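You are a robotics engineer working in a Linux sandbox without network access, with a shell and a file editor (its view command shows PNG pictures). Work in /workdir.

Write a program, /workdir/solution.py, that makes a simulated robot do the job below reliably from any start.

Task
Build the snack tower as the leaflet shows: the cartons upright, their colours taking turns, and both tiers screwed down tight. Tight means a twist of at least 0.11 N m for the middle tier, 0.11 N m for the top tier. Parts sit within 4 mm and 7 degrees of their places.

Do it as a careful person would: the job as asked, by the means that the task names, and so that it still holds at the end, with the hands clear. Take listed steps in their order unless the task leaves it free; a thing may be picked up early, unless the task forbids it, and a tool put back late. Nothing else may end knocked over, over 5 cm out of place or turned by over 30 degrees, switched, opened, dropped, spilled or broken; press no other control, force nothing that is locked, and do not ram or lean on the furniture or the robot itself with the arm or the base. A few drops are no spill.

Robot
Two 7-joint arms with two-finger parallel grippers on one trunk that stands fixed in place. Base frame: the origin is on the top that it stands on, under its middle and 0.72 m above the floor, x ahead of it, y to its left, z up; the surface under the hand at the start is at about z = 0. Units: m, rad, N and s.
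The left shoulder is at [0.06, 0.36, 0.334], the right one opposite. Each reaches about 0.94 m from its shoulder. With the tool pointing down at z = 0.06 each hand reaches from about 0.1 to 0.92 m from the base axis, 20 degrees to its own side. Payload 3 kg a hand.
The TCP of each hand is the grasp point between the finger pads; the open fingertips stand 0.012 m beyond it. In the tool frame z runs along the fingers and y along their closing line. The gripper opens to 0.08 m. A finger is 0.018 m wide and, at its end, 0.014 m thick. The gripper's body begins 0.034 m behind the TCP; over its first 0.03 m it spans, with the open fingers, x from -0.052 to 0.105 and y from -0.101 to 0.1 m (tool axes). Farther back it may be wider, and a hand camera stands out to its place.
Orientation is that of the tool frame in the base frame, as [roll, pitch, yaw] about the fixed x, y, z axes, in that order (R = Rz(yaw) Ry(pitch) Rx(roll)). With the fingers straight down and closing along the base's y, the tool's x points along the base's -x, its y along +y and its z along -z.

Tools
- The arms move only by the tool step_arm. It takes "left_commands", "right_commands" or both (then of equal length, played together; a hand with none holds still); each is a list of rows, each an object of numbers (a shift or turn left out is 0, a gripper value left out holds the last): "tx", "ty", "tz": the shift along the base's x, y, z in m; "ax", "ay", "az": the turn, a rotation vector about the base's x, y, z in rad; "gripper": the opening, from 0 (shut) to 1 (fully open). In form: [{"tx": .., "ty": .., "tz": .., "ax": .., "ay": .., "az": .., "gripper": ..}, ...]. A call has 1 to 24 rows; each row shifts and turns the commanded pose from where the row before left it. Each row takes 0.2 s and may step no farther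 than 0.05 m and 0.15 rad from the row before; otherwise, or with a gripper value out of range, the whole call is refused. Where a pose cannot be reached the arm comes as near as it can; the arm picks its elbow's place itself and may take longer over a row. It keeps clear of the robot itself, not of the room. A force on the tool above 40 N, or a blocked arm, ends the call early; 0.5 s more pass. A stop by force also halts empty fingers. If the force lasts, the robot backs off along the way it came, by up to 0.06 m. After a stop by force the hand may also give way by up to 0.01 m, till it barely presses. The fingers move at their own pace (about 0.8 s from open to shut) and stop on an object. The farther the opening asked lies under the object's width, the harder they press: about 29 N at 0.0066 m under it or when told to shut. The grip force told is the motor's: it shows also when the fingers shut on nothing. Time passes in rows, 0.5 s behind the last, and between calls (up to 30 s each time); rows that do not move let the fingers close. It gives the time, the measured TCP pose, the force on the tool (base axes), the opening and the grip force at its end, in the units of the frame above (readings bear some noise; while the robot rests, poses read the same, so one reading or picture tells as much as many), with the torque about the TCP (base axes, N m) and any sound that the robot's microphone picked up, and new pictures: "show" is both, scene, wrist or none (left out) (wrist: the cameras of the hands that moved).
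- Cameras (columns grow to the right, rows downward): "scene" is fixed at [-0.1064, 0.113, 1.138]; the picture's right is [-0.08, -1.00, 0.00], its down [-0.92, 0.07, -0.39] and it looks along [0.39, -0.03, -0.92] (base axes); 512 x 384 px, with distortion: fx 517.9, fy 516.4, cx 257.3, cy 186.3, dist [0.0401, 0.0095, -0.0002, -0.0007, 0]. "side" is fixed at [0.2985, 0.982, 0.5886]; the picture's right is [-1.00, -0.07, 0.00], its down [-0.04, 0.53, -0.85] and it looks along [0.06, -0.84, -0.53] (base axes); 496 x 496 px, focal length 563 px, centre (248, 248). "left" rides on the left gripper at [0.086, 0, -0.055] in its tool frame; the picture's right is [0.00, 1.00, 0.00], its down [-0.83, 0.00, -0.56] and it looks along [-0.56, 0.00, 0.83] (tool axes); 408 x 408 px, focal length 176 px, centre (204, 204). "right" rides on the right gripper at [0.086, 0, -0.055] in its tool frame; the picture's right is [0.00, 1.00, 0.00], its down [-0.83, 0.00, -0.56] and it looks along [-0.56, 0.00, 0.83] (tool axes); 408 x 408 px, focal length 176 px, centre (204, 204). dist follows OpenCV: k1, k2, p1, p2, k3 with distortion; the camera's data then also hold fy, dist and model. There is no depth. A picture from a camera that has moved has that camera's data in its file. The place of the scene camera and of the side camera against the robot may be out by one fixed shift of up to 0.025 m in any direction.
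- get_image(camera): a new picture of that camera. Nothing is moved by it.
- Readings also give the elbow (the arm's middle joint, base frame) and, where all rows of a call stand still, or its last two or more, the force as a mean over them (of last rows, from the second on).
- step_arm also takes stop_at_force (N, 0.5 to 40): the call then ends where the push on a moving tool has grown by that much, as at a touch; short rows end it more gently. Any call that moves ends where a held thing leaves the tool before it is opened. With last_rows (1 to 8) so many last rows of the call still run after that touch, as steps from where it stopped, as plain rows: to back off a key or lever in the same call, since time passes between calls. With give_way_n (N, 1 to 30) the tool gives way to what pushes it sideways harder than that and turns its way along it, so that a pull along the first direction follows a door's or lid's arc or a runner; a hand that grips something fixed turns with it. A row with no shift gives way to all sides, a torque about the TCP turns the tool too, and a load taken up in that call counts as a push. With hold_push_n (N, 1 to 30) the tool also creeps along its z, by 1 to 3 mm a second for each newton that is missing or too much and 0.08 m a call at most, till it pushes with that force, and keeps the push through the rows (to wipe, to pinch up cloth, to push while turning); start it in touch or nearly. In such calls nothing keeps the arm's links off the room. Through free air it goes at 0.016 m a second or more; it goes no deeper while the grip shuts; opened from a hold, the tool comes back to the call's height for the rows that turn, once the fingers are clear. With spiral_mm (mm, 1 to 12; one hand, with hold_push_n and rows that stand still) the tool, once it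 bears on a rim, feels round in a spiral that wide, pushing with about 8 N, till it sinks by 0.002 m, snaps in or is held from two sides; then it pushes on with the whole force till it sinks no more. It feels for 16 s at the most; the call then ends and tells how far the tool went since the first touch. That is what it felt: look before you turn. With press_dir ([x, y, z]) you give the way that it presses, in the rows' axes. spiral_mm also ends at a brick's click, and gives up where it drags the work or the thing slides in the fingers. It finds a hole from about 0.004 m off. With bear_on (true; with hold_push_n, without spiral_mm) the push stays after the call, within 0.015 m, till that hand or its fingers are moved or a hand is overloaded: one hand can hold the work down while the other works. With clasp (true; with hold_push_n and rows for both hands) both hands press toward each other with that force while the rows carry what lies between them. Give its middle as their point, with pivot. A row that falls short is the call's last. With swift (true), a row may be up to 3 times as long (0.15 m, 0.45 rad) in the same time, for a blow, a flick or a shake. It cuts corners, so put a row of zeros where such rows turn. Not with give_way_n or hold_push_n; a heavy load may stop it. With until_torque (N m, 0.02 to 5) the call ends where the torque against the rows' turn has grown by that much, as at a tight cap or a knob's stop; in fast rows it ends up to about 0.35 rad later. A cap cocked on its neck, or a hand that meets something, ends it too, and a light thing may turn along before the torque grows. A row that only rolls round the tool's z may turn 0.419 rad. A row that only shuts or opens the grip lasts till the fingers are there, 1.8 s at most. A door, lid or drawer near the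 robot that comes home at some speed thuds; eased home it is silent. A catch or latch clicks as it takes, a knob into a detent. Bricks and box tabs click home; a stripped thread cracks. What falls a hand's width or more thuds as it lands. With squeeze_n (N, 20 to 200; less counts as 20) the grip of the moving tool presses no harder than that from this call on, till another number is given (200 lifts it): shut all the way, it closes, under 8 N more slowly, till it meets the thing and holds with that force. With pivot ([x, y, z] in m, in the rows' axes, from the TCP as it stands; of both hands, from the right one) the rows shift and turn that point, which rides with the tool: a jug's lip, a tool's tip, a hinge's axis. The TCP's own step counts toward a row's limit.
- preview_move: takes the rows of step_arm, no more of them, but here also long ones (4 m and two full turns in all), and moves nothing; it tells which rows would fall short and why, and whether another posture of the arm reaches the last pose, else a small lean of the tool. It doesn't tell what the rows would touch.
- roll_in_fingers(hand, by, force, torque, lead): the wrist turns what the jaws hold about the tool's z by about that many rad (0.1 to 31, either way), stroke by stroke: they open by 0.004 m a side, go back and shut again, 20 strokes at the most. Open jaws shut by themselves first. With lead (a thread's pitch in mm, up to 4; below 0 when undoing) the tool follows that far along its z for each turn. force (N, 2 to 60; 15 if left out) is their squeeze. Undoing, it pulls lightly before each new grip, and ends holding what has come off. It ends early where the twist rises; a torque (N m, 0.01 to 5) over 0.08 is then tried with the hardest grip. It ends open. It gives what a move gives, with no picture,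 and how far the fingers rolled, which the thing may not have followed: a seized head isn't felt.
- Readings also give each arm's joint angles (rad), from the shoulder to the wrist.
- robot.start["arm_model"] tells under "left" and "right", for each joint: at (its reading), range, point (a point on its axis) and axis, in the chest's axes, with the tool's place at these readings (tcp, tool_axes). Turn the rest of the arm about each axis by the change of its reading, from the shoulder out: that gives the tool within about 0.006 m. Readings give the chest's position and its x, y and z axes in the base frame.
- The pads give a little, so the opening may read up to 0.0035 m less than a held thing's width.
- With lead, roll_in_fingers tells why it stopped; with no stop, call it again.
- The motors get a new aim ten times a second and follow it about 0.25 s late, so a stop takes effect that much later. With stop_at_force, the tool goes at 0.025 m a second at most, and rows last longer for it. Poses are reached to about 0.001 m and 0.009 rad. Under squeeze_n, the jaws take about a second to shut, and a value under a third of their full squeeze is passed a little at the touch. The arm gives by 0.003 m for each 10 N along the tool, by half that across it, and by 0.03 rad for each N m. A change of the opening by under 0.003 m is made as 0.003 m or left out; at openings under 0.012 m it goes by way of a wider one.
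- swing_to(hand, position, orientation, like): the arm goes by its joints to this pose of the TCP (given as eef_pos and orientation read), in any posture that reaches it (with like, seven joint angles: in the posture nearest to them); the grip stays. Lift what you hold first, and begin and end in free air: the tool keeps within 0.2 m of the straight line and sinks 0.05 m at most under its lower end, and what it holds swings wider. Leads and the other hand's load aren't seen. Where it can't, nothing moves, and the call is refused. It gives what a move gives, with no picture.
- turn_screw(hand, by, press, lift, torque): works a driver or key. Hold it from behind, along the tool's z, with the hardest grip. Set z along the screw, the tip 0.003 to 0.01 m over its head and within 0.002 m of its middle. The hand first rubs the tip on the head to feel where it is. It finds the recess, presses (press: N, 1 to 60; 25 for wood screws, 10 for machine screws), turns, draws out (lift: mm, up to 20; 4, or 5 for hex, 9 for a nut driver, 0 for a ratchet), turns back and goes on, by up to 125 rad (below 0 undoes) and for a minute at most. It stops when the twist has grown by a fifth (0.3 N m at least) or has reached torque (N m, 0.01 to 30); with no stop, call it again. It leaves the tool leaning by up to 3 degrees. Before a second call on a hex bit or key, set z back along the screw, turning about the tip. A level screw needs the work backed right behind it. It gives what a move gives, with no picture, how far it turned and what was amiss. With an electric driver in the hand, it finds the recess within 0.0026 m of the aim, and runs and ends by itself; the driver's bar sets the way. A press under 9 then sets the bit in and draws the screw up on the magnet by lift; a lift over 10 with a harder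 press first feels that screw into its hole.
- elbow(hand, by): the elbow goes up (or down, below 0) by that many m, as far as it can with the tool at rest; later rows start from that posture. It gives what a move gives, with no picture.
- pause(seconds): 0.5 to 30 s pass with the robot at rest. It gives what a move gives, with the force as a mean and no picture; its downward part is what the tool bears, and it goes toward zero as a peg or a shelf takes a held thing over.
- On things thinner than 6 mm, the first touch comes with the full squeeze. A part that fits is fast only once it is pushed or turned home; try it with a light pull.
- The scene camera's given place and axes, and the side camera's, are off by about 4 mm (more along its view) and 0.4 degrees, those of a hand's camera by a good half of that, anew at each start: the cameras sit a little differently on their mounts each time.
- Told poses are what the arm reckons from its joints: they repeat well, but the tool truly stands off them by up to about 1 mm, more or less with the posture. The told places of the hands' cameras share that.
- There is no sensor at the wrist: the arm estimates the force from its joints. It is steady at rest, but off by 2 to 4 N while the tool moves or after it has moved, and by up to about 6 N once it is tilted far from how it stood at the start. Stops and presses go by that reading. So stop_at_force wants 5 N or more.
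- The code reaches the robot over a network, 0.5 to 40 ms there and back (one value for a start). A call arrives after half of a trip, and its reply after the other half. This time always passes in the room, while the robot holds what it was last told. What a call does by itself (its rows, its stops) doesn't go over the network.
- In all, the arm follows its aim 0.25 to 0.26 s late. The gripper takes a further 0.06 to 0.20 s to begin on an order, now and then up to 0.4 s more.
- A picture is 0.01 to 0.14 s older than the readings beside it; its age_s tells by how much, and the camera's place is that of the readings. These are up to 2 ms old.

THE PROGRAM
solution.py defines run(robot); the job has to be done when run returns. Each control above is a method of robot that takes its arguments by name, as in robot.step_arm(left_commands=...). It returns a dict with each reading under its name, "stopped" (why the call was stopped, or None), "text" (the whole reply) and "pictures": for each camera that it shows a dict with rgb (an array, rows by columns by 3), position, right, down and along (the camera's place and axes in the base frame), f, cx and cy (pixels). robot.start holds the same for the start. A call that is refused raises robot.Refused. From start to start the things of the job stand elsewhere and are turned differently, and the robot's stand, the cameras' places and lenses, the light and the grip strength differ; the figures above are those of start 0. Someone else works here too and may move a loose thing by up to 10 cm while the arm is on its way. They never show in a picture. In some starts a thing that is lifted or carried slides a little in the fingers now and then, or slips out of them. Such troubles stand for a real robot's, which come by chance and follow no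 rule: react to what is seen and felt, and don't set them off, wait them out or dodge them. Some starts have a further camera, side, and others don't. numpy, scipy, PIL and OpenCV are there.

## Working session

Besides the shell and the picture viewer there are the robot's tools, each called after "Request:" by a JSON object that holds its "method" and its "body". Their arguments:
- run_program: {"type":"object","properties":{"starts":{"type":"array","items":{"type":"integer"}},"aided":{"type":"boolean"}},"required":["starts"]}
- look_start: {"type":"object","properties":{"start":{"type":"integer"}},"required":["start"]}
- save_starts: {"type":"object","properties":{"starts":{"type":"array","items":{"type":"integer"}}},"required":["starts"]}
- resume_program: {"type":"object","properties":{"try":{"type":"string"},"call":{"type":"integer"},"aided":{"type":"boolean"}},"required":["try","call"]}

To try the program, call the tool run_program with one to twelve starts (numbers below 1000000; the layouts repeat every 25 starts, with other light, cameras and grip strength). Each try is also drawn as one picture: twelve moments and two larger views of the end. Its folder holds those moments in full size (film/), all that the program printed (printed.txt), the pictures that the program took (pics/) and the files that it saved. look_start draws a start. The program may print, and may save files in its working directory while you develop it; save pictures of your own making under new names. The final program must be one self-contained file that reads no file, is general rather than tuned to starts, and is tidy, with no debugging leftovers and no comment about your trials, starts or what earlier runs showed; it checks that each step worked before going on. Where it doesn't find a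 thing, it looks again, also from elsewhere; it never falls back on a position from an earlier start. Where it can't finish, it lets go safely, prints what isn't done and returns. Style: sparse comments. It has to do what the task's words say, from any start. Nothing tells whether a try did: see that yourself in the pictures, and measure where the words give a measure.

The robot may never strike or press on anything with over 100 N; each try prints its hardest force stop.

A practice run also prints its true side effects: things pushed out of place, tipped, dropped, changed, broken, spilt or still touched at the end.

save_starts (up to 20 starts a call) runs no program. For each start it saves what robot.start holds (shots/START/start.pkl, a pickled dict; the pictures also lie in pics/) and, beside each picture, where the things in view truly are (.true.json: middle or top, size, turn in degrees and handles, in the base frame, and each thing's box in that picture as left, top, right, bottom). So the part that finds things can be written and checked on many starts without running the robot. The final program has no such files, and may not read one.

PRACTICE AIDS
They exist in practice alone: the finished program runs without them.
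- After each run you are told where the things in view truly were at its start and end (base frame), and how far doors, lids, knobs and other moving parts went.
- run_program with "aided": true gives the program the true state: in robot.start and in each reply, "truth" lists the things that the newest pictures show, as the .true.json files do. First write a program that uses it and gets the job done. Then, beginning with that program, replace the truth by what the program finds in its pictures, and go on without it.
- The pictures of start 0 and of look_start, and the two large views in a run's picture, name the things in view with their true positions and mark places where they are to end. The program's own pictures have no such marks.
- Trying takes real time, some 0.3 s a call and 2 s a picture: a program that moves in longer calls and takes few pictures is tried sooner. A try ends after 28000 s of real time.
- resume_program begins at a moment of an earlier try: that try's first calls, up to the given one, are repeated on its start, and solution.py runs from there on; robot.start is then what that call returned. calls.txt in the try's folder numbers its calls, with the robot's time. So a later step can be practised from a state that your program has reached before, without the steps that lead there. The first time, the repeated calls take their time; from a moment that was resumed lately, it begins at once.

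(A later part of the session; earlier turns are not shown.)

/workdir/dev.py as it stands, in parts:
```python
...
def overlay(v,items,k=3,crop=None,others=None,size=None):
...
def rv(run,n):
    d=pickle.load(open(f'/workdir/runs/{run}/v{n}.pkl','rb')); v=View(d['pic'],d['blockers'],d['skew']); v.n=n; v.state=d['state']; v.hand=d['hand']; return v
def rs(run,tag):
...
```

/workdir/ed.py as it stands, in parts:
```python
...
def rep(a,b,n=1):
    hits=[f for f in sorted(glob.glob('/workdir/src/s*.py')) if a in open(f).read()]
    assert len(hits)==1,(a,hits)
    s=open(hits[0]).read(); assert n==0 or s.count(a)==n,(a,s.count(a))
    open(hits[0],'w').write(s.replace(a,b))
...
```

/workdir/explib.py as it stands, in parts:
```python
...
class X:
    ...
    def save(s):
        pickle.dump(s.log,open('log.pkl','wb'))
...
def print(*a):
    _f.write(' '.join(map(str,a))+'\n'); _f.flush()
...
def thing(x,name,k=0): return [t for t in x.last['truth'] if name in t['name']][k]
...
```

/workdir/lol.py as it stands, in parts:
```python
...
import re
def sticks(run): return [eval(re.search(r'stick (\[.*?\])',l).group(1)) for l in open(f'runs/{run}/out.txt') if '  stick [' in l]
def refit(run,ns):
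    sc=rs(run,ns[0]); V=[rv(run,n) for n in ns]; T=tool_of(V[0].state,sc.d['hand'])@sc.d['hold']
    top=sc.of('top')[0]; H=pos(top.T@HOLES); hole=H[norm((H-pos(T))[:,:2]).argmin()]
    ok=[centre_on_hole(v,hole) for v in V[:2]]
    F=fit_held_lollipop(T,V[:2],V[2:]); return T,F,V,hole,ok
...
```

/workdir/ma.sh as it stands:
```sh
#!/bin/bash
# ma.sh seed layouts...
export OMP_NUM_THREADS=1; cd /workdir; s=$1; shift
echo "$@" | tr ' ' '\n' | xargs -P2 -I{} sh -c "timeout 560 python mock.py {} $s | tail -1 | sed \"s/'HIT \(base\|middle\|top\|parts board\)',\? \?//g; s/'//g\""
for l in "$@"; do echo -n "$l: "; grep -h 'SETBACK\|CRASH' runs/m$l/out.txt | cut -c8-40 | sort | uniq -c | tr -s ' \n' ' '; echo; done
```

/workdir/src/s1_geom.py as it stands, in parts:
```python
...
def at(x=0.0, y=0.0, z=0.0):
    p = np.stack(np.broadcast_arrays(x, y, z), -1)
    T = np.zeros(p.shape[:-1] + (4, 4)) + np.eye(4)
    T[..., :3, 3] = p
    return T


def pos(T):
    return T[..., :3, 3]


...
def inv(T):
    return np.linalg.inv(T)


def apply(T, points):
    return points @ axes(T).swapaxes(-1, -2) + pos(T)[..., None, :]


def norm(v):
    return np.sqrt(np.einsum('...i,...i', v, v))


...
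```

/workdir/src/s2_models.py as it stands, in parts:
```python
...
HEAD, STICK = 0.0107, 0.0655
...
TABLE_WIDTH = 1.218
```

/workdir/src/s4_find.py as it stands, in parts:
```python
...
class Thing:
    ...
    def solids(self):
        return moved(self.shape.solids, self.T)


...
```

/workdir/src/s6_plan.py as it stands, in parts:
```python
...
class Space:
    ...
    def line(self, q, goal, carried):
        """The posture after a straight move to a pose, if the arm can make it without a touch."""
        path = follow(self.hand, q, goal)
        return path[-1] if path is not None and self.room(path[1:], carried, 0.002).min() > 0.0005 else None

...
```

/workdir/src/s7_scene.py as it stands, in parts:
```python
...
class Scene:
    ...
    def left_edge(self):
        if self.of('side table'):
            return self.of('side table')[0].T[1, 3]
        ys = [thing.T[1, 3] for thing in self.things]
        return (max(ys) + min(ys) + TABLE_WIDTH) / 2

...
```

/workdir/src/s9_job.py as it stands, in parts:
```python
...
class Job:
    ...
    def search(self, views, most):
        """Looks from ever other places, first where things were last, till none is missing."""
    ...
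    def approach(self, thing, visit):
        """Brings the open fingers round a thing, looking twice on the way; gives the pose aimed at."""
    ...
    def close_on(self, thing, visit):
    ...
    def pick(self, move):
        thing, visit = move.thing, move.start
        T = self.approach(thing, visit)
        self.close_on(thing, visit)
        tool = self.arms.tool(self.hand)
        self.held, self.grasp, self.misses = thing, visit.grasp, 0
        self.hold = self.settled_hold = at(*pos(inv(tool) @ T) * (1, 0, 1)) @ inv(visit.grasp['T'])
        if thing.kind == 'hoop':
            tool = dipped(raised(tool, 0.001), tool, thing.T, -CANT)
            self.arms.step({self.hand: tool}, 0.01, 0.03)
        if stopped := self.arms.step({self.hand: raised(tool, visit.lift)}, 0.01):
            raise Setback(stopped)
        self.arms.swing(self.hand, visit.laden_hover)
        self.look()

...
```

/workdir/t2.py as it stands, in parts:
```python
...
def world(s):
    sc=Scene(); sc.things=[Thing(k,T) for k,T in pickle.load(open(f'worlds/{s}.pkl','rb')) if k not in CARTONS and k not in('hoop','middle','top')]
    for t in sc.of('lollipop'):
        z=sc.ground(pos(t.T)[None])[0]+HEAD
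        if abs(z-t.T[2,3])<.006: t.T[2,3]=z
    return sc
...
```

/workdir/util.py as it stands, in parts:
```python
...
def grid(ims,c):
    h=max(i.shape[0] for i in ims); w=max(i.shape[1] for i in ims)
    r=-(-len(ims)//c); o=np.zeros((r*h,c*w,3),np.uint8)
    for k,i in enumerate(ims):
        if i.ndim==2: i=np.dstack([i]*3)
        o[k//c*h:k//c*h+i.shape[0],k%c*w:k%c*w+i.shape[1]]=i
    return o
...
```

```bash
cd /workdir && cat hooks.py dev.py; grep -n 'slid middle' -B3 -A12 runs/m6/out.txt | cut -c1-220 | head -50
```

```text
# ---- development hooks
import os as _os, time as _time, pickle as _pickle, traceback as _tb
np.set_printoptions(precision=4, suppress=True, linewidth=200)
_f = open('out.txt', 'w'); _J = []; _N = [0, 0]; _T0 = _time.time()
def _log(*a):
    _f.write(' '.join(map(str, a)) + '\n'); _f.flush()
def _mm(v): return '(' + ' '.join(f'{x*1000:.1f}' for x in v[:3]) + ('|' + ' '.join(f'{x/DEG:.1f}' for x in v[3:]) if len(v) > 3 else '') + ')'
def _centre(t): return apply(t.T, np.array([{'base': (0, 0, .062), 'middle': (0, 0, .039), 'top': (0, 0, .0175), 'hoop': (0, -.0066, .011), 'lollipop': (0, 0, -.0275)}.get(t.kind, (0, 0, 0))], float))[0]
def _err(t):
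    c = [g for g in (_J[0].arms.reading.get('truth') or []) if t.kind in g['name'] and 'centre' in g]
    if not c: return ''
    g = min(c, key=lambda g: norm(_centre(t) - g['centre'])); return f"err{_mm(_centre(t) - g['centre'])} tilt {lean(t.T)/DEG:.1f}/{g.get('tilt')}"
def _wrap(cls, name, before=None, after=None):
    old = getattr(cls, name)
    def new(self, *a, **k):
        t0 = _time.process_time(); m = before(self, *a, **k) if before else None
        r = old(self, *a, **k)
        if after: after(self, r, m, _time.process_time() - t0, *a, **k)
        return r
    setattr(cls, name, new)
def _call(self, r, m, dt, name, **k):
    _N[0] += 1; R = self.reading
    if name == 'get_image': return
    h = k.get('hand') or ('left' if 'left_commands' in k else 'right')
    if name == 'swing_to': x = f"dq {np.abs(self.q(h) - k['like']).max():.2f} e{_mm(pos(self.told(h)) - k['position'])} q{self.q(h).round(1)}"
    elif name == 'step_arm':
        rows = k[h + '_commands']; w = np.array([sum(r_.get(n, 0) for r_ in rows) for n in ('tx', 'ty', 'tz', 'ax', 'ay', 'az')])
        x = f"n{len(rows)} " + (f"g{rows[0]['gripper']*80:.1f}" if 'gripper' in rows[0] else f"by{_mm(w)}") + f" e{_mm(offset(self.told(h), nudged(m[h], w)))} F{R[h + '_ft_force']} Tz {R[h + '_torque'][2]}"
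    else: x = str(k)
    _log(f"   {_N[0]} {R['time_s']} {name[:4]} {h[0]} {x} z{R[h+'_eef_pos'][2]*1000:.1f} w{self.width(h)*1000:.1f}", ('STOP ' + r[10:70]) if r else '')
_wrap(Arms, 'call', lambda s, *a, **k: {h: s.told(h) for h in HANDS}, _call)
def _pic(self, r, m, dt, hand):
    _N[1] += 1; r[1].n = _N[1]; r[1].truth = self.reading.get('truth')
    _pickle.dump(dict(pic=r[0], hand=hand, state={k: v for k, v in self.reading.items() if k != 'pictures'}, blockers=r[1].blockers, skew=self.skew[hand]), open(f'v{_N[1]}.pkl', 'wb'))
_wrap(Arms, 'picture', None, _pic)
def _snap(tag):
    j = _J[0]
    _pickle.dump(dict(things=[dict({k: v for k, v in vars(t).items() if k not in ('views', 'shape')}, views=[v.n for v in t.views], held=t is j.held) for t in j.scene.things], skew=j.arms.skew, hold=j.hold, grasp=j.grasp, hand=j.hand, mishaps=j.scene.mishaps, q={h: j.arms.q(h) for h in HANDS}), open(f'{tag}.pkl', 'wb'))
def _look(self, r, m, dt, target=None, hand=None):
    o = [f'  look v{r.n} {dt:.1f}s']
    if self.held: o.append(f"hold q{self.held.quality:.2f} {_mm(offset(self.hold @ self.grasp['T'], np.eye(4)))} {_err(self.held)};")
    if target: o.append(f"{target.kind} q{target.quality:.2f} d{_mm(offset(target.T, m))} {_err(target)};")
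    o += [f'DOUBT {t.kind}{pos(t.T).round(2)}' for t in self.scene.things if t.doubted]
    _log(*o); _snap(f's{r.n}')
_wrap(Job, 'look', lambda s, target=None, hand=None: target and target.T, _look)
def _mv(m): return 'None' if not m else f"{m.purpose} {m.thing.kind}{pos(m.thing.T).round(3)} lean {lean(m.thing.T)/DEG:.0f} -> {pos(m.end.T).round(3)} lean {lean(m.end.T)/DEG:.0f} {m.end.hand} cost {m.cost:.1f} w{m.end.grasp['width']*1000:.0f} tilt " + (f"{180-lean(m.start.tool)/DEG:.0f}/" if not isinstance(m.start, InHand) else '') + f"{180-lean(m.end.tool)/DEG:.0f}"
_wrap(Scene, 'next_move', None, lambda s, r, m, dt: _log('MOVE', _mv(r), f'[{dt:.1f}s] real {_time.time()-_T0:.0f}'))
_wrap(Job, 'plan_put', None, lambda s, r, m, dt, *a, **k: _log(' PUT', _mv(r), f'[{dt:.1f}s]'))
_wrap(Scene, 'find_missing', lambda s, *a, **k: list(s.things), lambda s, r, m, dt, *a, **k: (_log(f' FOUND [{dt:.1f}s]', *[f'{t.kind}{pos(t.T).round(2)} q{t.quality:.2f}' + ' seated' * t.seated for t in s.things if t not in m], 'missing', s.missing()), _snap(f'f{_N[1]}')))
_wrap(Scene, 'try_seat', lambda s, t: t.T, lambda s, r, m, dt, t: t.seated and _log(' SEATED', t.kind, _mm(offset(m, t.T))))
_fhl = fit_held_lollipop
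def fit_held_lollipop(T, v, b):
    F = _fhl(T, v, b); R = F.T; s = _J[0]; s.held.T = R; t = s.arms.reading.get('truth'); s.arms.reading['truth'] = v[-1].truth
    _log(f"  stick {[x.n for x in v + b]} d{_mm(offset(R, T))} q{F.quality:.2f} tip{_mm(pos((R - T) @ at(z=-STICK)))} shifts {[_mm(pos(x.T - x.tool @ MOUNT @ s.arms.skew[OTHER[s.hand]])) for x in v]} {_err(s.held)}"); [_snap(f's{x.n}') for x in v]; s.arms.reading['truth'] = t
    return F
_adv = Job.advance
def _advance(self):
    if _os.path.exists('/workdir/STOP') or _time.time() - _T0 > _LIMIT: raise RuntimeError('dev time limit')
    try: return _adv(self)
    except Setback as e: _log('SETBACK', e); raise
_bld = Job.build
def _build(self):
    try: _bld(self)
    except Exception: _log('CRASH', _tb.format_exc()); raise
Job.build = _build
Job.advance = _advance
_wrap(Job, '__init__', lambda s, r: _J.append(s))
_run = run
def run(robot):
    try: _run(robot)
    except Exception: _log('CRASH', _tb.format_exc()); print('CRASH', _tb.format_exc()[-300:])
    _snap('end'); _log('END', [t.kind for t in _J[0].scene.tower()], f'real {_time.time()-_T0:.0f} cpu {_time.process_time():.0f}')
def _restore(robot, run, tag):
    j = Job(robot); d = _pickle.load(open(f'/workdir/runs/{run}/{tag}.pkl', 'rb'))
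    for t in d['things']:
        th = Thing(t['kind'], t['T']); th.__dict__.update({k: v for k, v in t.items() if k != 'held'}); th.tight |= th.kind not in TIERS; th.views = []; j.scene.things.append(th)
        if t['held']: j.held = th
    j.arms.skew, j.hold, j.settled_hold, j.grasp, j.hand = d['skew'], d['hold'], d['hold'], d['grasp'], d['hand']
    for h in HANDS: j.arms.picture(h)
    return j
def _tr(j, name): return [(t['centre'], t.get('tilt'), t.get('yaw'), t.get('foot_top_z')) for t in j.arms.reading['truth'] if name in t['name']]
import glob, pickle, time, sys, os
from util import save, grid
exec(''.join(open(f).read() for f in sorted(glob.glob('/workdir/src/s[0-9]*.py'))))
np.set_printoptions(precision=4,suppress=True,linewidth=170)
def tool_of(st,h):
    T=at(*st[h+'_eef_pos']); T[:3,:3]=Rotation.from_euler('xyz',st[h+'_orientation']).as_matrix(); return T
def logviews(path,cal=True):
    out=[]; L=[l for l in pickle.load(open(path+'/log.pkl','rb')) if l['cam'] in('left','right')]
    f=path+'/skew.pkl'
    if not os.path.exists(f): pickle.dump({h:camera_skew([l['pic'] for l in L if l['cam']==h][:6],.08) for h in set(l['cam'] for l in L)},open(f,'wb'))
    sk=pickle.load(open(f,'rb'))
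    for l in L:
        h=l['cam']; st=l['state']; o='left' if h=='right' else 'right'
        B=moved(grown(hand_solids(st[h+'_width'])[:6],.002),tool_of(st,h))
        if 'arm_solids' in globals(): B=join(B,arm_solids(o,np.array([st[o+'_joint angles']]),hand_solids(st[o+'_width']))[0])
        v=View(l['pic'],B,sk[h] if cal else np.eye(4)); v.hand=h; v.log=l; v.width=st[h+'_width']; v.skew=sk[h]; out.append(v)
    return out
def orthos(V,z,res=.002,x=(.8,0),y=(.8,-.85)):
    X,Y=np.meshgrid(np.arange(x[0],x[1],-res),np.arange(y[0],y[1],-res),indexing='ij'); P=np.stack([X,Y,X*0+z],-1); A=[]
    for v in V:
        px,d=v.project(P); im=lookup(v.rgb,px); im[~v.shows(px)|((px[...,1]>245)&(np.abs(px[...,0]-204)>60))|(d<.05)]=np.nan; A.append(im)
    A=np.sort(np.array(A),0); n=(~np.isnan(A)).sum(0)
    return np.nan_to_num(np.take_along_axis(A,(n//2)[None].clip(0,len(V)-1),0)[0]).clip(0,255).astype(np.uint8)
def overlay(v,items,k=3,crop=None,others=None,size=None):
    im=cv2.resize(np.clip(v.rgb,0,255).astype(np.uint8),None,fx=k,fy=k,interpolation=cv2.INTER_CUBIC); P=[]
    for sh,T in items:
        e=open_edges(v,sh,T,join() if others is None else others,most=2000)
        for p,pl in zip(e['pixel'],e['plain']):
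            cv2.circle(im,tuple(np.round(((p+.5)*k-.5)*8).astype(int)),5 if k<3 else 8,(0,160,255) if pl else (0,255,0),-1,cv2.LINE_AA,3); P.append(p)
    if crop and P:
        P=np.array(P); c=(P.min(0)+P.max(0))/2; r=np.ptp(P,axis=0).max()/2+crop
        a=np.maximum((c-r)*k,0).astype(int); b=((c+r)*k).astype(int); im=im[a[1]:b[1],a[0]:b[0]]
    if size: s=size/max(im.shape[:2]); im=cv2.resize(im,None,fx=s,fy=s,interpolation=cv2.INTER_AREA if s<1 else cv2.INTER_LINEAR)
    return im
def backp(v,u,w,z):
    d=axes(v.T)@np.r_[(np.array([u,w])-v.centre)/v.f,1]; o=pos(v.T); return o+d*(z-o[2])/d[2]
def tri(*obs):
    A=np.zeros((3,3));b=np.zeros(3)
    for v,u,w in obs:
        d=unit(axes(v.T)@np.r_[(np.array([u,w])-v.centre)/v.f,1]); M=np.eye(3)-np.outer(d,d); A+=M; b+=M@pos(v.T)
    return np.linalg.solve(A,b)
SURVEYS={**{s:f'runs/004_start{s}' for s in range(4)},**{s:f'runs/005_start{s}' for s in(4,5,6,7,9,10,11)},**{s:f'runs/006_start{s}' for s in(8,12,13,14,15,16,17,18,19,20,21,23)}}
def rv(run,n):
    d=pickle.load(open(f'/workdir/runs/{run}/v{n}.pkl','rb')); v=View(d['pic'],d['blockers'],d['skew']); v.n=n; v.state=d['state']; v.hand=d['hand']; return v
def rs(run,tag):
    d=pickle.load(open(f'/workdir/runs/{run}/{tag if isinstance(tag,str) else "s%d"%tag}.pkl','rb')); sc=Scene(); sc.mishaps=d['mishaps']; C={}; sc.held=None
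    for t in d['things']:
        th=Thing.__new__(Thing); th.__dict__.update(t); th.shape=SHAPES[t['kind']]; th.tight|=th.kind not in TIERS
        for n in t['views']:
            if n not in C: C[n]=rv(run,n); C[n].T=C[n].tool@MOUNT@d['skew'][C[n].hand]
        th.views=[C[n] for n in t['views']]; sc.things.append(th)
        if t['held']: sc.held=th
    sc.d=d; return sc
def show(run,ns,name='a',k=2,size=None,c=3,marks=True):
    ims=[]
    for n in ns:
        v=rv(run,n); sc=rs(run,n) if os.path.exists(f'/workdir/runs/{run}/s{n}.pkl') else Scene()
        ims.append(overlay(v,[(t.shape,t.T) for t in sc.things if t.shape.radius<.15 and (marks is True or t.kind in marks)],k,others=sc.solids() if sc.things else None,size=size))
    save(name,grid(ims,min(c,len(ims))))
341-   294 199 step l n17 by(0.0 -0.0 -40.0|0.0 0.0 -0.0) e(-0.0 0.0 0.0|-0.0 -0.0 0.0) F[0, 0, 0] Tz 0 z62.3 w46.0 
342-   295 200 step l n1 g0.0 e(0.0 0.0 0.0|0.0 0.0 0.0) F[0, 0, 0] Tz 0 z62.3 w29.8 
343-   296 201 step l n3 by(0.0 0.0 26.0|0.0 0.0 0.0) e(-0.0 0.0 0.0|-0.0 -0.0 0.0) F[0, 0, 0] Tz 0 z88.3 w29.8 
344:MOCK slid middle
345-   297 202 swin l dq 0.00 e(-0.0 0.0 0.0) q[ 0.8  0.7  0.7  1.5 -0.5  1.1 -1.2] z208.2 w29.8 
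346-  look v97 1.4s hold q0.10 (-0.0 0.0 0.0|-0.0 -0.0 -0.0) err(-3.8 -1.3 3.9) tilt 0.5/1;
347- PUT seat middle[ 0.243 -0.316  0.154] lean 0 -> [ 0.252 -0.108  0.116] lean 0 left cost 0.0 w30 tilt 0 [0.0s]
348-   299 203 swin l dq 0.00 e(0.0 0.0 0.0) q[ 0.9 -0.1  0.3  2.3  0.   0.9  0.1] z286.4 w29.8 
349-  look v98 1.8s hold q0.11 (-0.0 0.0 0.0|-0.0 0.0 -0.0) err(2.1 -3.4 4.0) tilt 0.6/2; base q0.84 d(0.0 0.0 0.0|0.0 0.0 -0.0) err(-0.0 0.2 0.4) tilt 0.0/0;
350-   301 204 swin l dq 0.00 e(0.0 -0.0 0.0) q[ 0.9  0.1  0.3  2.4 -0.   0.7  0.2] z197.2 w29.8 
351-  look v99 2.0s hold q0.10 (-0.0 0.0 0.0|0.0 0.0 0.0) err(2.1 -3.4 3.9) tilt 0.0/1; base q0.86 d(-0.0 0.0 0.0|0.0 0.0 0.0) err(-0.1 0.2 0.4) tilt 0.0/0;
352-   303 205 step l n3 by(-0.0 0.0 -13.5|0.0 0.0 -0.0) e(-0.0 0.0 0.0|-0.0 0.0 -0.0) F[0, 0, 0] Tz 0 z183.7 w29.8 
353-   304 206 step l n7 by(0.0 -0.0 -12.5|0.0 -0.0 0.0) e(-0.0 0.0 0.0|-0.0 0.0 0.0) F[0, 0, 0] Tz 0 z171.2 w29.8 
354-  look v100 2.0s hold q0.10 (-0.0 -0.0 0.0|0.0 0.0 -0.0) err(2.1 -3.4 3.9) tilt 0.0/1;
355-   306 207 step l n9 by(0.0 0.0 0.0|0.0 0.0 -202.8) e(-0.0 0.0 -0.8|0.0 0.0 -0.0) F[0, 0, 0] Tz 0 z170.4 w29.8 
356-   307 208 step l n1 g44.0 e(0.0 0.0 0.0|0.0 0.0 0.0) F[0, 0, 0] Tz 0 z170.4 w44.0 
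```

```bash
cd /workdir && export OMP_NUM_THREADS=1 && grep -h 'hold q' runs/027_start*/out.txt | head -0; for d in runs/027_start{32,36,41}; do grep -A12 'MOVE seat middle' $d/out.txt | grep 'hold q' | head -1; grep -A12 'MOVE seat top' $d/out.txt | grep 'hold q' | head -1; done; cat > t.py <<'E'
from dev import *
ims=[]
for run,n in (('m6',97),):
    v=rv(run,n); sc=rs(run,n); ims.append(overlay(v,[(sc.held.shape,sc.held.T)],2))
import re
for run in ('027_start32','027_start36'):
    L=open(f'runs/{run}/out.txt').read(); L=L[L.index('MOVE seat middle'):]; n=int(re.search(r'look v(\d+) \S+ hold',L).group(1))
    v=rv(run,n); sc=rs(run,n); ims.append(overlay(v,[(sc.held.shape,sc.held.T)],2))
save('a',cv2.resize(grid(ims,3),None,fx=.65,fy=.65,interpolation=cv2.INTER_AREA))
E
python t.py
```

```text
  look v15 0.1s hold q0.60 (0.8 -0.1 -2.2|-0.2 -0.3 -0.4) err(-1.0 -1.0 0.1) tilt 0.4/0;
  look v22 0.1s hold q0.62 (1.1 -0.0 -1.3|0.2 0.5 -0.1) ;
  look v15 0.1s hold q0.72 (0.1 0.0 -1.3|0.0 -0.0 -0.3) err(0.1 -0.5 0.6) tilt 1.1/1;
  look v22 0.1s hold q0.70 (0.2 -0.0 -0.8|0.3 0.1 0.0) ;
  look v55 1.3s hold q0.64 (-2.7 0.1 -0.8|-0.5 4.0 0.2) err(-0.1 -1.1 0.3) tilt 18.7/19;
  look v62 0.1s hold q0.61 (0.0 0.1 0.4|0.2 0.1 0.1) ;
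```

View /workdir/v/a.png

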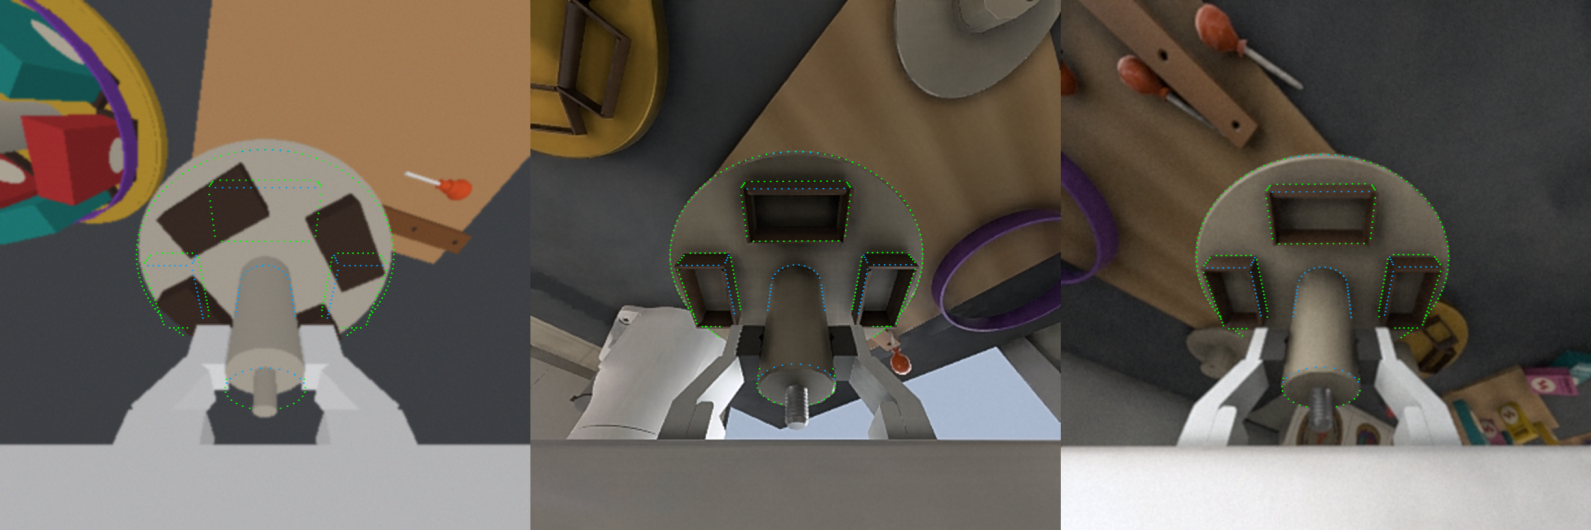

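```bash
cd /workdir && for d in runs/02[2567]_start*; do echo -n "$d "; grep -A22 'MOVE seat middle' $d/out.txt | grep 'hold q' | head -1 | cut -c1-110; echo; done | grep -v '^$'; cat ed.py
```

```text
runs/022_start12   look v70 0.1s hold q0.72 (0.1 -0.2 -3.5|0.2 0.3 0.4) err(-0.2 -0.2 -0.1) tilt 1.5/2;
runs/022_start14   look v66 0.1s hold q0.63 (-0.3 0.3 -1.5|0.4 0.2 0.3) err(1.6 -0.1 0.4) tilt 0.5/0;
runs/022_start2   look v99 0.1s hold q0.62 (-0.1 -0.0 -0.2|-0.2 -0.4 0.1) err(0.6 -0.1 1.1) tilt 0.4/0;
runs/022_start22   look v69 0.1s hold q0.62 (0.6 -0.2 -0.7|-0.1 -0.4 -0.4) err(-0.3 0.4 0.4) tilt 1.0/1;
runs/022_start24   look v87 1.9s hold q0.36 (0.6 0.1 -1.3|0.4 -0.2 -0.6) err(0.3 -0.7 0.9) tilt 1.0/1;
runs/022_start8   look v90 1.5s hold q0.34 (0.9 0.1 -0.6|0.1 -0.2 0.2) err(0.2 -1.4 0.7) tilt 0.6/0;
runs/025_start11 
runs/025_start12 
runs/025_start16 
runs/025_start3 
runs/026_start3 
runs/027_start28   look v15 1.3s hold q0.49 (0.5 0.7 -0.3|0.8 -0.1 0.2) err(0.8 -1.8 1.7) tilt 0.4/0;
runs/027_start32   look v15 0.1s hold q0.60 (0.8 -0.1 -2.2|-0.2 -0.3 -0.4) err(-1.0 -1.0 0.1) tilt 0.4/0;
runs/027_start36   look v15 0.1s hold q0.72 (0.1 0.0 -1.3|0.0 -0.0 -0.3) err(0.1 -0.5 0.6) tilt 1.1/1;
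runs/027_start37   look v15 0.1s hold q0.61 (0.4 0.1 -0.3|0.1 -0.2 -0.2) err(-0.1 -0.9 0.4) tilt 0.5/1;
runs/027_start41   look v55 1.3s hold q0.64 (-2.7 0.1 -0.8|-0.5 4.0 0.2) err(-0.1 -1.1 0.3) tilt 18.7/19;
runs/027_start49   look v15 0.1s hold q0.68 (0.7 0.1 -1.0|-0.0 0.1 -0.2) err(0.1 -1.6 0.4) tilt 0.5/1;
import glob
def rep(a,b,n=1):
    hits=[f for f in sorted(glob.glob('/workdir/src/s*.py')) if a in open(f).read()]
    assert len(hits)==1,(a,hits)
    s=open(hits[0]).read(); assert n==0 or s.count(a)==n,(a,s.count(a))
    open(hits[0],'w').write(s.replace(a,b))
def between(a,z,b):
    hits=[f for f in sorted(glob.glob('/workdir/src/s*.py')) if a in open(f).read()]
    assert len(hits)==1,(a,hits)
    s=open(hits[0]).read(); assert s.count(a)==1; i=s.index(a); j=s.index(z,i+1) if z else len(s)
    open(hits[0],'w').write(s[:i]+b+s[j:])
```

```bash
cd /workdir && export OMP_NUM_THREADS=1 && python - <<'E'
from ed import *
rep("""        thing, visit = move.thing, move.start
        T = self.approach(thing, visit)
        self.close_on(thing, visit)
        tool = self.arms.tool(self.hand)
        self.held, self.grasp, self.misses = thing, visit.grasp, 0
        self.hold = self.settled_hold = at(*pos(inv(tool) @ T) * (1, 0, 1)) @ inv(visit.grasp['T'])
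""","""        thing, visit, grasp = move.thing, move.start, move.start.grasp.copy()
        grasp['T'] = inv(thing.T) @ visit.tool
        T = self.approach(thing, visit)
        self.close_on(thing, visit)
        tool = self.arms.tool(self.hand)
        self.held, self.grasp, self.misses = thing, grasp, 0
        self.hold = self.settled_hold = at(*pos(inv(tool) @ T) * (1, 0, 1)) @ inv(grasp['T'])
""")
E
./ma.sh 1 6 0 2 5
```

```text
0 1 left: [] turned [19, 19] calls 639 setbacks 7 aside 13 push 0 [slid red, slip red, FELL red, slip yellow, FELL yellow, slip pink, FELL pink, moved yellow, slid yellow, slip lollipop, FELL lollipop] 116s
6 1 left: [lollipop] turned [19, 19] calls 588 setbacks 10 aside 10 push 1 [HIT lollipop, slid red, HIT carton board, slip teal, FELL teal, slip hoop, FELL hoop, moved base, slid middle, slid pink, slid yellow, slid lollipop, slip lollipop, FELL lollipop] 151s
2 1 left: [] turned [19, 19] calls 463 setbacks 3 aside 3 push 0 [moved teal, slid lollipop, slip lollipop, FELL lollipop] 66s
5 1 left: [] turned [19, 19] calls 595 setbacks 8 aside 7 push 0 [slip red, FELL red, moved teal, slid red, LIMIT, slip yellow, FELL yellow, slid top, slip lollipop, FELL lollipop, slid lollipop, HIT lollipop, HIT hoop] 83s
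6:  3 the held thing left the tool 2 the hole is not to be seen 5 things are not where they were 
0:  5 the held thing left the tool 2 things are not where they were 
2:  1 no free way 1 the held thing left the tool 1 things are not where they were 
5:  1 it hangs otherwise than thought 3 the held thing left the tool 2 the hole is not to be seen 2 things are not where they were 
```

```bash
cd /workdir && grep -n 'MOVE\|PUT\|SETBACK\|MOCK\|FOUND\|stick\|END' runs/m6/out.txt | tail -42 | cut -c1-200; grep -B8 'hole is not' runs/m5/out.txt | cut -c1-160
```

```text
761:MOCK HIT top
767:MOVE seat lollipop[ 0.324 -0.51   0.014] lean 89 -> [ 0.264 -0.115  0.266] lean 0 right cost 3.6 w21 tilt 0/89 [0.2s] real 113
781: PUT seat lollipop[ 0.331 -0.514  0.13 ] lean 99 -> [ 0.264 -0.115  0.266] lean 0 right cost 1.7 w21 tilt 89 [0.0s]
805:  stick [203, 204, 207, 202, 205, 206] d(0.4 -4.0 1.0|-0.5 3.6 0.1) q1.83 tip(-3.7 -4.6 1.1) shifts ['(0.2 -4.3 0.2)', '(1.0 -1.5 3.0)', '(-1.4 -2.5 2.0)'] err(0.2 -4.1 1.0) tilt 3.4/3
811:MOCK HIT top
817:MOVE aside lollipop[ 0.174 -0.419  0.011] lean 96 -> [ 0.4   -0.348  0.022] lean 82 right cost 6.4 w4 tilt 20/33 [1.5s] real 119
831: PUT aside lollipop[ 0.202 -0.468  0.133] lean 109 -> [ 0.44  -0.448  0.022] lean 82 right cost 3.7 w4 tilt 34 [1.0s]
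844:MOVE seat lollipop[ 0.431 -0.449  0.019] lean 82 -> [ 0.241 -0.115  0.266] lean 0 right cost 3.6 w21 tilt 20/66 [0.4s] real 122
855: PUT seat lollipop[ 0.436 -0.45   0.133] lean 84 -> [ 0.241 -0.115  0.266] lean 0 right cost 1.8 w21 tilt 66 [0.0s]
865:MOCK slid lollipop
869:SETBACK the hole is not to be seen
870:MOCK HIT top
871:MOCK HIT top
872:MOCK HIT top
873:MOCK HIT top
874:MOCK HIT top
875:MOCK HIT top
876:MOCK HIT top
878:MOCK HIT top
879:MOCK HIT top
880:MOCK HIT top
881:MOCK HIT top
882:MOCK HIT top
883:MOCK HIT top
884:MOCK HIT top
889: PUT seat lollipop[ 0.233 -0.016  0.323] lean 58 -> [ 0.241 -0.115  0.266] lean 0 right cost 2.8 w21 tilt 66 [0.0s]
902:SETBACK the hole is not to be seen
903:MOCK slid lollipop
906:MOCK slip lollipop
907:MOCK FELL lollipop
909:SETBACK the held thing left the tool
919: FOUND [0.7s] missing {'side table': 1, 'lollipop': 1}
922: FOUND [0.8s] lollipop[ 0.17 -0.02  0.01] q0.81 missing {'side table': 1}
923:MOVE push lollipop[ 0.165 -0.021  0.011] lean 82 -> [ 0.147 -0.044  0.011] lean 82 left cost 13.0 w0 tilt 20/20 [3.7s] real 132
944:MOVE None [3.6s] real 137
951: FOUND [0.3s] lollipop[ 0.15 -0.04  0.01] q0.87 missing {'side table': 1}
952:MOVE None [3.4s] real 142
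959: FOUND [0.3s] lollipop[ 0.15 -0.04  0.01] q0.87 missing {'side table': 1}
960:MOVE None [3.3s] real 146
967: FOUND [0.3s] lollipop[ 0.15 -0.04  0.01] q0.87 missing {'side table': 1}
968:MOVE None [3.6s] real 151
970:END ['base', 'middle', 'top', 'teal', 'teal', 'red', 'red', 'red', 'pink', 'pink', 'yellow', 'yellow', 'lollipop', 'teal', 'hoop', 'lollipop'] real 151 cpu 134
   591 422 swin r dq 0.00 e(0.0 0.0 -0.0) q[ 0.9 -0.1 -0.2  2.1  0.8  1.8  1.4] z397.5 w19.7 
   592 423 swin l dq 0.00 e(0.0 0.0 0.0) q[ 0.3  0.3 -0.2  2.5  1.1  2.   1.1] z225.7 w80.0 
   593 424 paus r {'seconds': 0.5} z397.5 w19.7 
  look v171 0.2s hold q0.85 (-0.0 0.0 0.0|0.0 -0.0 -0.0) err(6.6 11.5 -3.3) tilt 0.4/28;
   595 425 swin r dq 0.00 e(0.0 0.0 -0.0) q[ 0.9 -0.  -0.2  2.2  0.8  1.8  1.3] z354.5 w19.7 
   596 426 step r n2 by(-0.0 0.0 -12.0|0.0 -0.0 -0.0) e(-0.0 -0.0 -0.0|0.0 0.0 -0.0) F[0, 0, 0] Tz 0 z342.5 w19.7 
   597 427 paus r {'seconds': 0.5} z342.5 w19.7 
  look v172 0.2s hold q0.85 (-0.0 0.0 0.0|0.0 -0.0 -0.0) err(6.5 11.5 -3.3) tilt 0.4/28;
SETBACK the hole is not to be seen
--
   708 509 swin r dq 0.00 e(0.0 0.0 -0.0) q[0.2 0.3 0.1 2.3 0.6 2.2 1.1] z285.6 w80.0 
   709 510 swin r dq 0.00 e(0.0 0.0 -0.0) q[0.3 0.6 0.2 1.9 0.7 2.2 1.3] z225.6 w80.0 
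   710 511 paus r {'seconds': 0.5} z225.6 w80.0 
  look v201 0.2s hold q0.95 (0.0 -0.0 0.0|-0.0 -0.0 -0.0) err(-0.2 -0.5 -0.2) tilt 0.6/1;
   712 512 swin l dq 0.00 e(0.0 0.0 0.0) q[ 0.  -0.6  0.6  2.8  1.6  1.5 -2.2] z353.8 w19.7 
   713 513 step l n3 by(0.0 -0.0 -12.0|0.0 -0.0 0.0) e(-0.0 0.0 0.0|0.0 -0.0 0.0) F[0, 0, 0] Tz 0 z341.8 w19.7 
   714 514 paus r {'seconds': 0.5} z225.6 w80.0 
  look v202 0.2s hold q0.95 (0.0 -0.0 0.0|-0.0 -0.0 -0.0) err(-0.2 -0.5 -0.2) tilt 0.7/1;
SETBACK the hole is not to be seen
```

```bash
cd /workdir && cat t2.py; cat src/s5_arm.py; sed -n '/def hand_solids/,/^def /p' src/s2_models.py; grep -n 'lollipop\|WRAPPER\|HEAD\b' src/s2_models.py
```

```text
from dev import *
def world(s):
    sc=Scene(); sc.things=[Thing(k,T) for k,T in pickle.load(open(f'worlds/{s}.pkl','rb')) if k not in CARTONS and k not in('hoop','middle','top')]
    for t in sc.of('lollipop'):
        z=sc.ground(pos(t.T)[None])[0]+HEAD
        if abs(z-t.T[2,3])<.006: t.T[2,3]=z
    return sc
if __name__=='__main__':
  for s in map(int,sys.argv[1:]):
    sc=world(s); o=[]
    for t in sc.of('lollipop'):
        c=sc.grasp_cost(t,most=12)
        if np.isfinite(c):
            src=sc.source(t); m=best_move(t,src,src); o.append('%.1f'%c+int(c>4)*f"({m.start.hand[0]} w{m.start.grasp['width']*1000:.0f}+{m.start.grasp['spare']*1000:.0f} t{180-lean(m.start.tool)/DEG:.0f})"); continue
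        t0=time.time(); m=sc.roll(t)
        o.append(f'{pos(t.T).round(3)}'+(f'roll {m.cost:.1f} {m.start.hand[0]} t{180-lean(m.start.tool)/DEG:.0f} dx{(m.end.T-m.start.T)[0,3]*1000:.0f} {time.time()-t0:.1f}s' if m else 'NONE'))
    print(s,' | '.join(o),flush=True)


# ---------------------------------------------------------------- arm kinematics

HANDS = ('left', 'right')
OTHER = {'left': 'right', 'right': 'left'}
SHOULDER = {'left': at(0.06, 0.36, 0.334), 'right': at(0.06, -0.36, 0.334)}
SENSE = {'left': np.array([-1, 1, -1, 1, -1, 1, -1]), 'right': np.ones(7)}
LOWEST = np.array([-2.862, -1.728, -2.862, 0.105, -2.862, -0.576, -3.648])
HIGHEST = np.array([2.862, 1.728, 2.862, 3.037, 2.862, 3.124, 2.077])
UPPER_ARM, FOREARM, WRIST, FLANGE = at(0.0825, 0, 0.316), at(-0.0825, 0, 0.384), at(-0.088), at(z=0.207)
LINK_BALLS = np.array([
    (0, 0, -0.01, -0.11, 0.06), (0, 0, -0.045, -0.055, 0.06), (0, 0, -0.075, 0, 0.06), (0, 0, -0.02, 0, 0.06),
    (1, 0, 0.03, 0, 0.06), (1, 0, 0.075, 0, 0.06), (1, 0, 0.045, 0.055, 0.06), (1, 0, 0.01, 0.115, 0.06),
    (1, 0, 0, 0.17, 0.06), (2, 0, 0, 0.22, 0.058), (2, 0.02, 0.01, 0.27, 0.058), (2, 0.0825, 0.058, 0.316, 0.058),
    (3, 0, 0, 0, 0.06), (3, 0, -0.058, 0, 0.06), (3, -0.0625, -0.01, 0.049, 0.06), (3, -0.0825, 0, 0.094, 0.06),
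    (4, 0, 0, -0.22, 0.06), (4, 0, 0.04, -0.17, 0.055), (4, 0, 0.08, -0.12, 0.04), (4, 0, 0.09, -0.065, 0.04),
    (4, 0, 0.075, 0, 0.058), (5, 0, 0.01, 0, 0.06), (5, -0.044, 0, 0, 0.058), (5, -0.088, 0, -0.035, 0.056),
    (5, -0.088, 0, 0.02, 0.052)])
FIRST_FOREARM_BALL = 16
POLE = join(drum(0.05, 0, 1.0), block((0, 0.09), (-0.025, 0.025), (0, 0.2)), block((-0.1, 0.07), (-0.15, 0.15), (0.75, 1)))
FOOT = {hand: moved(join(block((-0.154, 0.03), (-0.095, 0.095), (0, 0.03)), drum(0.071, 0, 0.39),
                         grown(drum(0.001, 0.06, 0.16), 0.096)), T @ at(z=-0.334))
        for hand, T in SHOULDER.items()}
PARKED, READY = np.array([0, -0.65, 0, 1.85, 0, 1.6, 0]), np.array([0, -0.4, 0, 2.35, 0, 1.2, 0])


def link_frames(hand, q):
    """The frames of the seven links and of the tool, for rows of joint angles."""
    T, frames = SHOULDER[hand], []
    for k, angle in enumerate((q * SENSE[hand]).T):
        T = T @ {3: UPPER_ARM, 4: FOREARM, 6: WRIST}.get(k, np.eye(4)) @ turn(2 - k % 2, angle)
        frames.append(T)
    return np.stack(frames + [T @ FLANGE], -3)


def tool_at(hand, q):
    return link_frames(hand, q)[..., 7, :, :]


def arm_solids(hand, q, carried=join()):
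    frames = link_frames(hand, q)
    balls = np.zeros((len(q), len(LINK_BALLS)), SOLID)
    balls['T'] = frames[:, LINK_BALLS[:, 0].astype(int)] @ at(*LINK_BALLS[:, 1:4].T)
    balls['grow'] = LINK_BALLS[:, 4]
    return join(balls, moved(carried, frames[:, 7]))


def joint_margin(q):
    return np.minimum(q - LOWEST, HIGHEST - q).min(-1)


def awkwardness(q):
    crowded = np.maximum(0.45 - np.minimum(q - LOWEST, HIGHEST - q), 0)
    return (5 * dot(crowded, crowded) + 0.5 * q[..., 2] ** 2 + 0.1 * q[..., 0] ** 2 + 0.12 * q[..., 4] ** 2
            + 3 * np.maximum(1.1 - q[..., 3], 0) ** 2)


def postures(hand, T):
    """Joint angles that put the tool at a pose, the least awkward first."""
    q7 = np.arange(LOWEST[6] + 0.12, HIGHEST[6] - 0.12, 0.06) * SENSE[hand][6]
    wrist = inv(SHOULDER[hand]) @ T @ inv(FLANGE) @ rz(-q7) @ inv(WRIST)
    upper, fore = pos(UPPER_ARM), pos(FOREARM)
    with np.errstate(invalid='ignore'):
        bend = np.arccos((norm(pos(wrist)) ** 2 - upper @ upper - fore @ fore) / (2 * norm(upper) * norm(fore)))
        q4 = bend + np.arccos(unit(upper) @ unit(fore))
        u, v = -(upper @ axes(ry(q4))) - fore, pos(inv(wrist))
        q6 = np.arctan2(-v[:, 0], v[:, 2]) + np.arccos(u[:, 2] / np.hypot(v[:, 0], v[:, 2])) * [[1], [-1]]
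        q5 = np.arctan2(0, u[:, 0]) - np.arctan2(v[:, 1], np.cos(q6) * v[:, 0] + np.sin(q6) * v[:, 2])
        R = wrist @ ry(-q6) @ rz(-q5) @ ry(-q4)
        side = np.array([1, -1])[:, None, None]
        q = np.stack(np.broadcast_arrays(np.arctan2(side * R[..., 1, 2], side * R[..., 0, 2]), side * lean(R),
                                         np.arctan2(side * R[..., 2, 1], -side * R[..., 2, 0]), q4,
                                         (q5 + np.pi) % (2 * np.pi) - np.pi, (q6 + 2) % (2 * np.pi) - 2, q7), -1)
        q = q.reshape(-1, 7) * SENSE[hand]
        q = q[(joint_margin(q) > 0.12) & (q[:, 3] > 0.65) & (np.abs(q[:, 2]) < 1.6)]
    return q[np.argsort(awkwardness(q))]


def jacobian(hand, q, aim):
    frames = link_frames(hand, q)
    spin = frames[np.arange(7), :3, 2 - np.arange(7) % 2] * SENSE[hand][:, None]
    return np.hstack([cross(spin, pos(frames[7]) - pos(frames[:7])), spin]), offset(aim, frames[7])


def follow(hand, q, goal, step=0.02):
    """The postures along a straight move of the tool by the least joint motion, or None."""
    T = tool_at(hand, q)
    way = offset(goal, T)
    count = int(max(norm(way[:3]) / step, norm(way[3:]) / 0.2)) + 1
    path = [q]
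    for k in range(count):
        aim = nudged(T, way * (k + 1) / count)
        for _ in range(2 if k < count - 1 else 3):
            J, error = jacobian(hand, q, aim)
            q = q + J @ np.linalg.solve(J.T @ J + 1e-6 * np.eye(6), error)
        cramped = joint_margin(q) < min(0.09, joint_margin(path[0]) - 0.01) or q[3] < 0.6
        if cramped or norm(error) > 0.01 or np.abs(q - path[-1]).max() > 0.35:
            return None
        path.append(q)


def eased(hand, start, goal):
    """A posture near another that brings the tool close to a pose, leaning it where the joints ask for that."""
    q, weight = start, 1 / np.array([0.01, 0.01, 0.005, 0.1, 0.1, 0.1]) ** 2
    for _ in range(8):
        J, error = jacobian(hand, q, goal)
        back = np.clip(q, LOWEST + 0.2, HIGHEST - 0.2) - q
        step = np.linalg.solve(J * weight @ J.T + np.diag(4 + 600 * (back != 0)), J * weight @ error + 4 * (start - q) + 600 * back)
        q = np.clip(q + step / max(1, np.abs(step).max() / 0.3), LOWEST + 0.1, HIGHEST - 0.1)
        if np.abs(step).max() < 0.02:
            break
    return q
def hand_solids(width):
    finger = join(block((-0.009, 0.009), (0, 0.0145), (-0.006, 0.012)),
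                  box(at(0, 0.0155, -0.015) @ rx(0.62), (0.021, 0.011, 0.022)),
                  block((-0.0105, 0.0105), (0.003, 0.0265), (-0.036, -0.022)))
    return join(moved(finger, at(y=width / 2)), moved(finger, rz(np.pi) @ at(y=width / 2)),
                block((-0.021, 0.021), (-0.102, 0.102), (-0.11, -0.034)),
                block((-0.053, 0.075), (-0.018, 0.018), (-0.1, -0.047)),
                block((0.068, 0.106), (-0.022, 0.022), (-0.09, -0.046)),
                block((-0.025, 0.025), (-0.095, 0.095), (-0.145, -0.11)),
                drum(0.05, -0.16, -0.09))


def finger_shape(width, frame):
115:HEAD, STICK = 0.0107, 0.0655
127:SHAPES['lollipop'] = Shape(ball((0, 0, 0), HEAD, 'orange'), drum(0.0072, -0.014, -0.004), drum(0.0045, -0.024, -0.014),
130:WRAPPER = np.array([(9.3, 5.3, 0.9, 0.5), (10.7, 0, 1, 0), (9.8, -5, 1, -0.3), (8.2, -8, 0.9, -0.5), (6.6, -10, 0.8, -0.6),
```

```bash
cd /workdir && export OMP_NUM_THREADS=1 && cat > t.py <<'E'
from t2 import *
ims=[]
for s in (15,21):
    sc=world(s); im=np.full((400,400,3),255,np.uint8)
    P=lambda p:(int(200-(p[1]+.36)*1000),int(360-(p[0])*1000))
    cv2.circle(im,P((.06,-.36)),97,(200,0,0)); cv2.circle(im,P((.06,-.36)),71,(0,0,0))
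    for t in sc.things:
        if t.kind=='lollipop':
            tip=pos(t.T@at(z=-STICK)); cv2.circle(im,P(pos(t.T)),11,(255,100,0),-1); cv2.line(im,P(pos(t.T)),P(tip),(0,0,0),2); print(s,pos(t.T),tip,norm(pos(t.T)[:2]-(.06,-.36)),norm(tip[:2]-(.06,-.36)))
        elif t.kind in('holder','parts board'):
            h=t.solids['half'][0]; cv2.polylines(im,[np.array([P(p) for p in apply(t.solids['T'][0],h*np.array([(1,1,0),(1,-1,0),(-1,-1,0),(-1,1,0)]))])],True,(150,90,0))
        elif t.kind=='base': cv2.circle(im,P(pos(t.T)),90,(200,170,0))
    print(sc.left_edge()-TABLE_WIDTH); ims.append(im)
save('a',grid(ims,2))
E
python t.py; cat runs/024_start*/out.txt | head -40 | cut -c1-200
```

```text
15 [ 0.2348 -0.2945  0.0187] [ 0.2432 -0.23    0.0105] 0.18663422576604083 0.2246542608262047
15 [ 0.429  -0.202   0.0187] [ 0.4109 -0.1397  0.01  ] 0.40138801827675996 0.41433046220654945
15 [ 0.1725 -0.3348  0.0107] [ 0.1855 -0.3979 -0.0007] 0.11527616926985741 0.1311177407500874
-0.5083229823532346
21 [ 0.166  -0.425   0.0107] [ 0.1789 -0.3615  0.0008] 0.12434104792388814 0.11888360008931782
21 [ 0.3126 -0.3429  0.0187] [ 0.3215 -0.4073  0.0113] 0.25317419323495005 0.26579345182238134
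21 [ 0.3076 -0.3076  0.0187] [ 0.2975 -0.2429  0.0191] 0.2530958335027113 0.2648038486403684
-0.563727623952569
   1 2.3 swin l dq 0.01 e(-0.1 0.1 -0.1) q[ 0.  -0.6 -0.   1.8 -0.   1.6 -0. ] z685.9 w80.0 
   2 3.4 swin r dq 0.01 e(-0.1 0.4 -1.0) q[ 0.2 -0.3 -0.   2.7  0.   1.   0.1] z199.0 w80.0 
   3 6.5 step r n1 g0.0 e(-0.2 -0.1 0.8|0.5 -0.1 0.0) F[-0.1, -0.6, -1.2] Tz 0.15 z199.8 w0.0 
   4 15.5 swin r dq 0.01 e(0.3 -0.7 0.0) q[ 0.  -0.6 -0.   1.8 -0.   1.6  0. ] z686.0 w0.0 
   5 18.0 swin l dq 0.02 e(0.1 -0.1 -0.4) q[0.7 0.4 0.3 1.8 0.1 1.1 0.4] z199.6 w80.0 
   6 21.1 step l n1 g0.0 e(0.0 0.3 0.2|0.0 0.0 -0.4) F[-2.1, -1.3, -0.8] Tz 0.06 z199.8 w0.0 
   7 26.9 swin l dq 0.00 e(0.1 -0.7 0.3) q[ 0.  -0.6  0.   1.8 -0.   1.6  0. ] z686.3 w0.0 
END [] real 229 cpu 4
```

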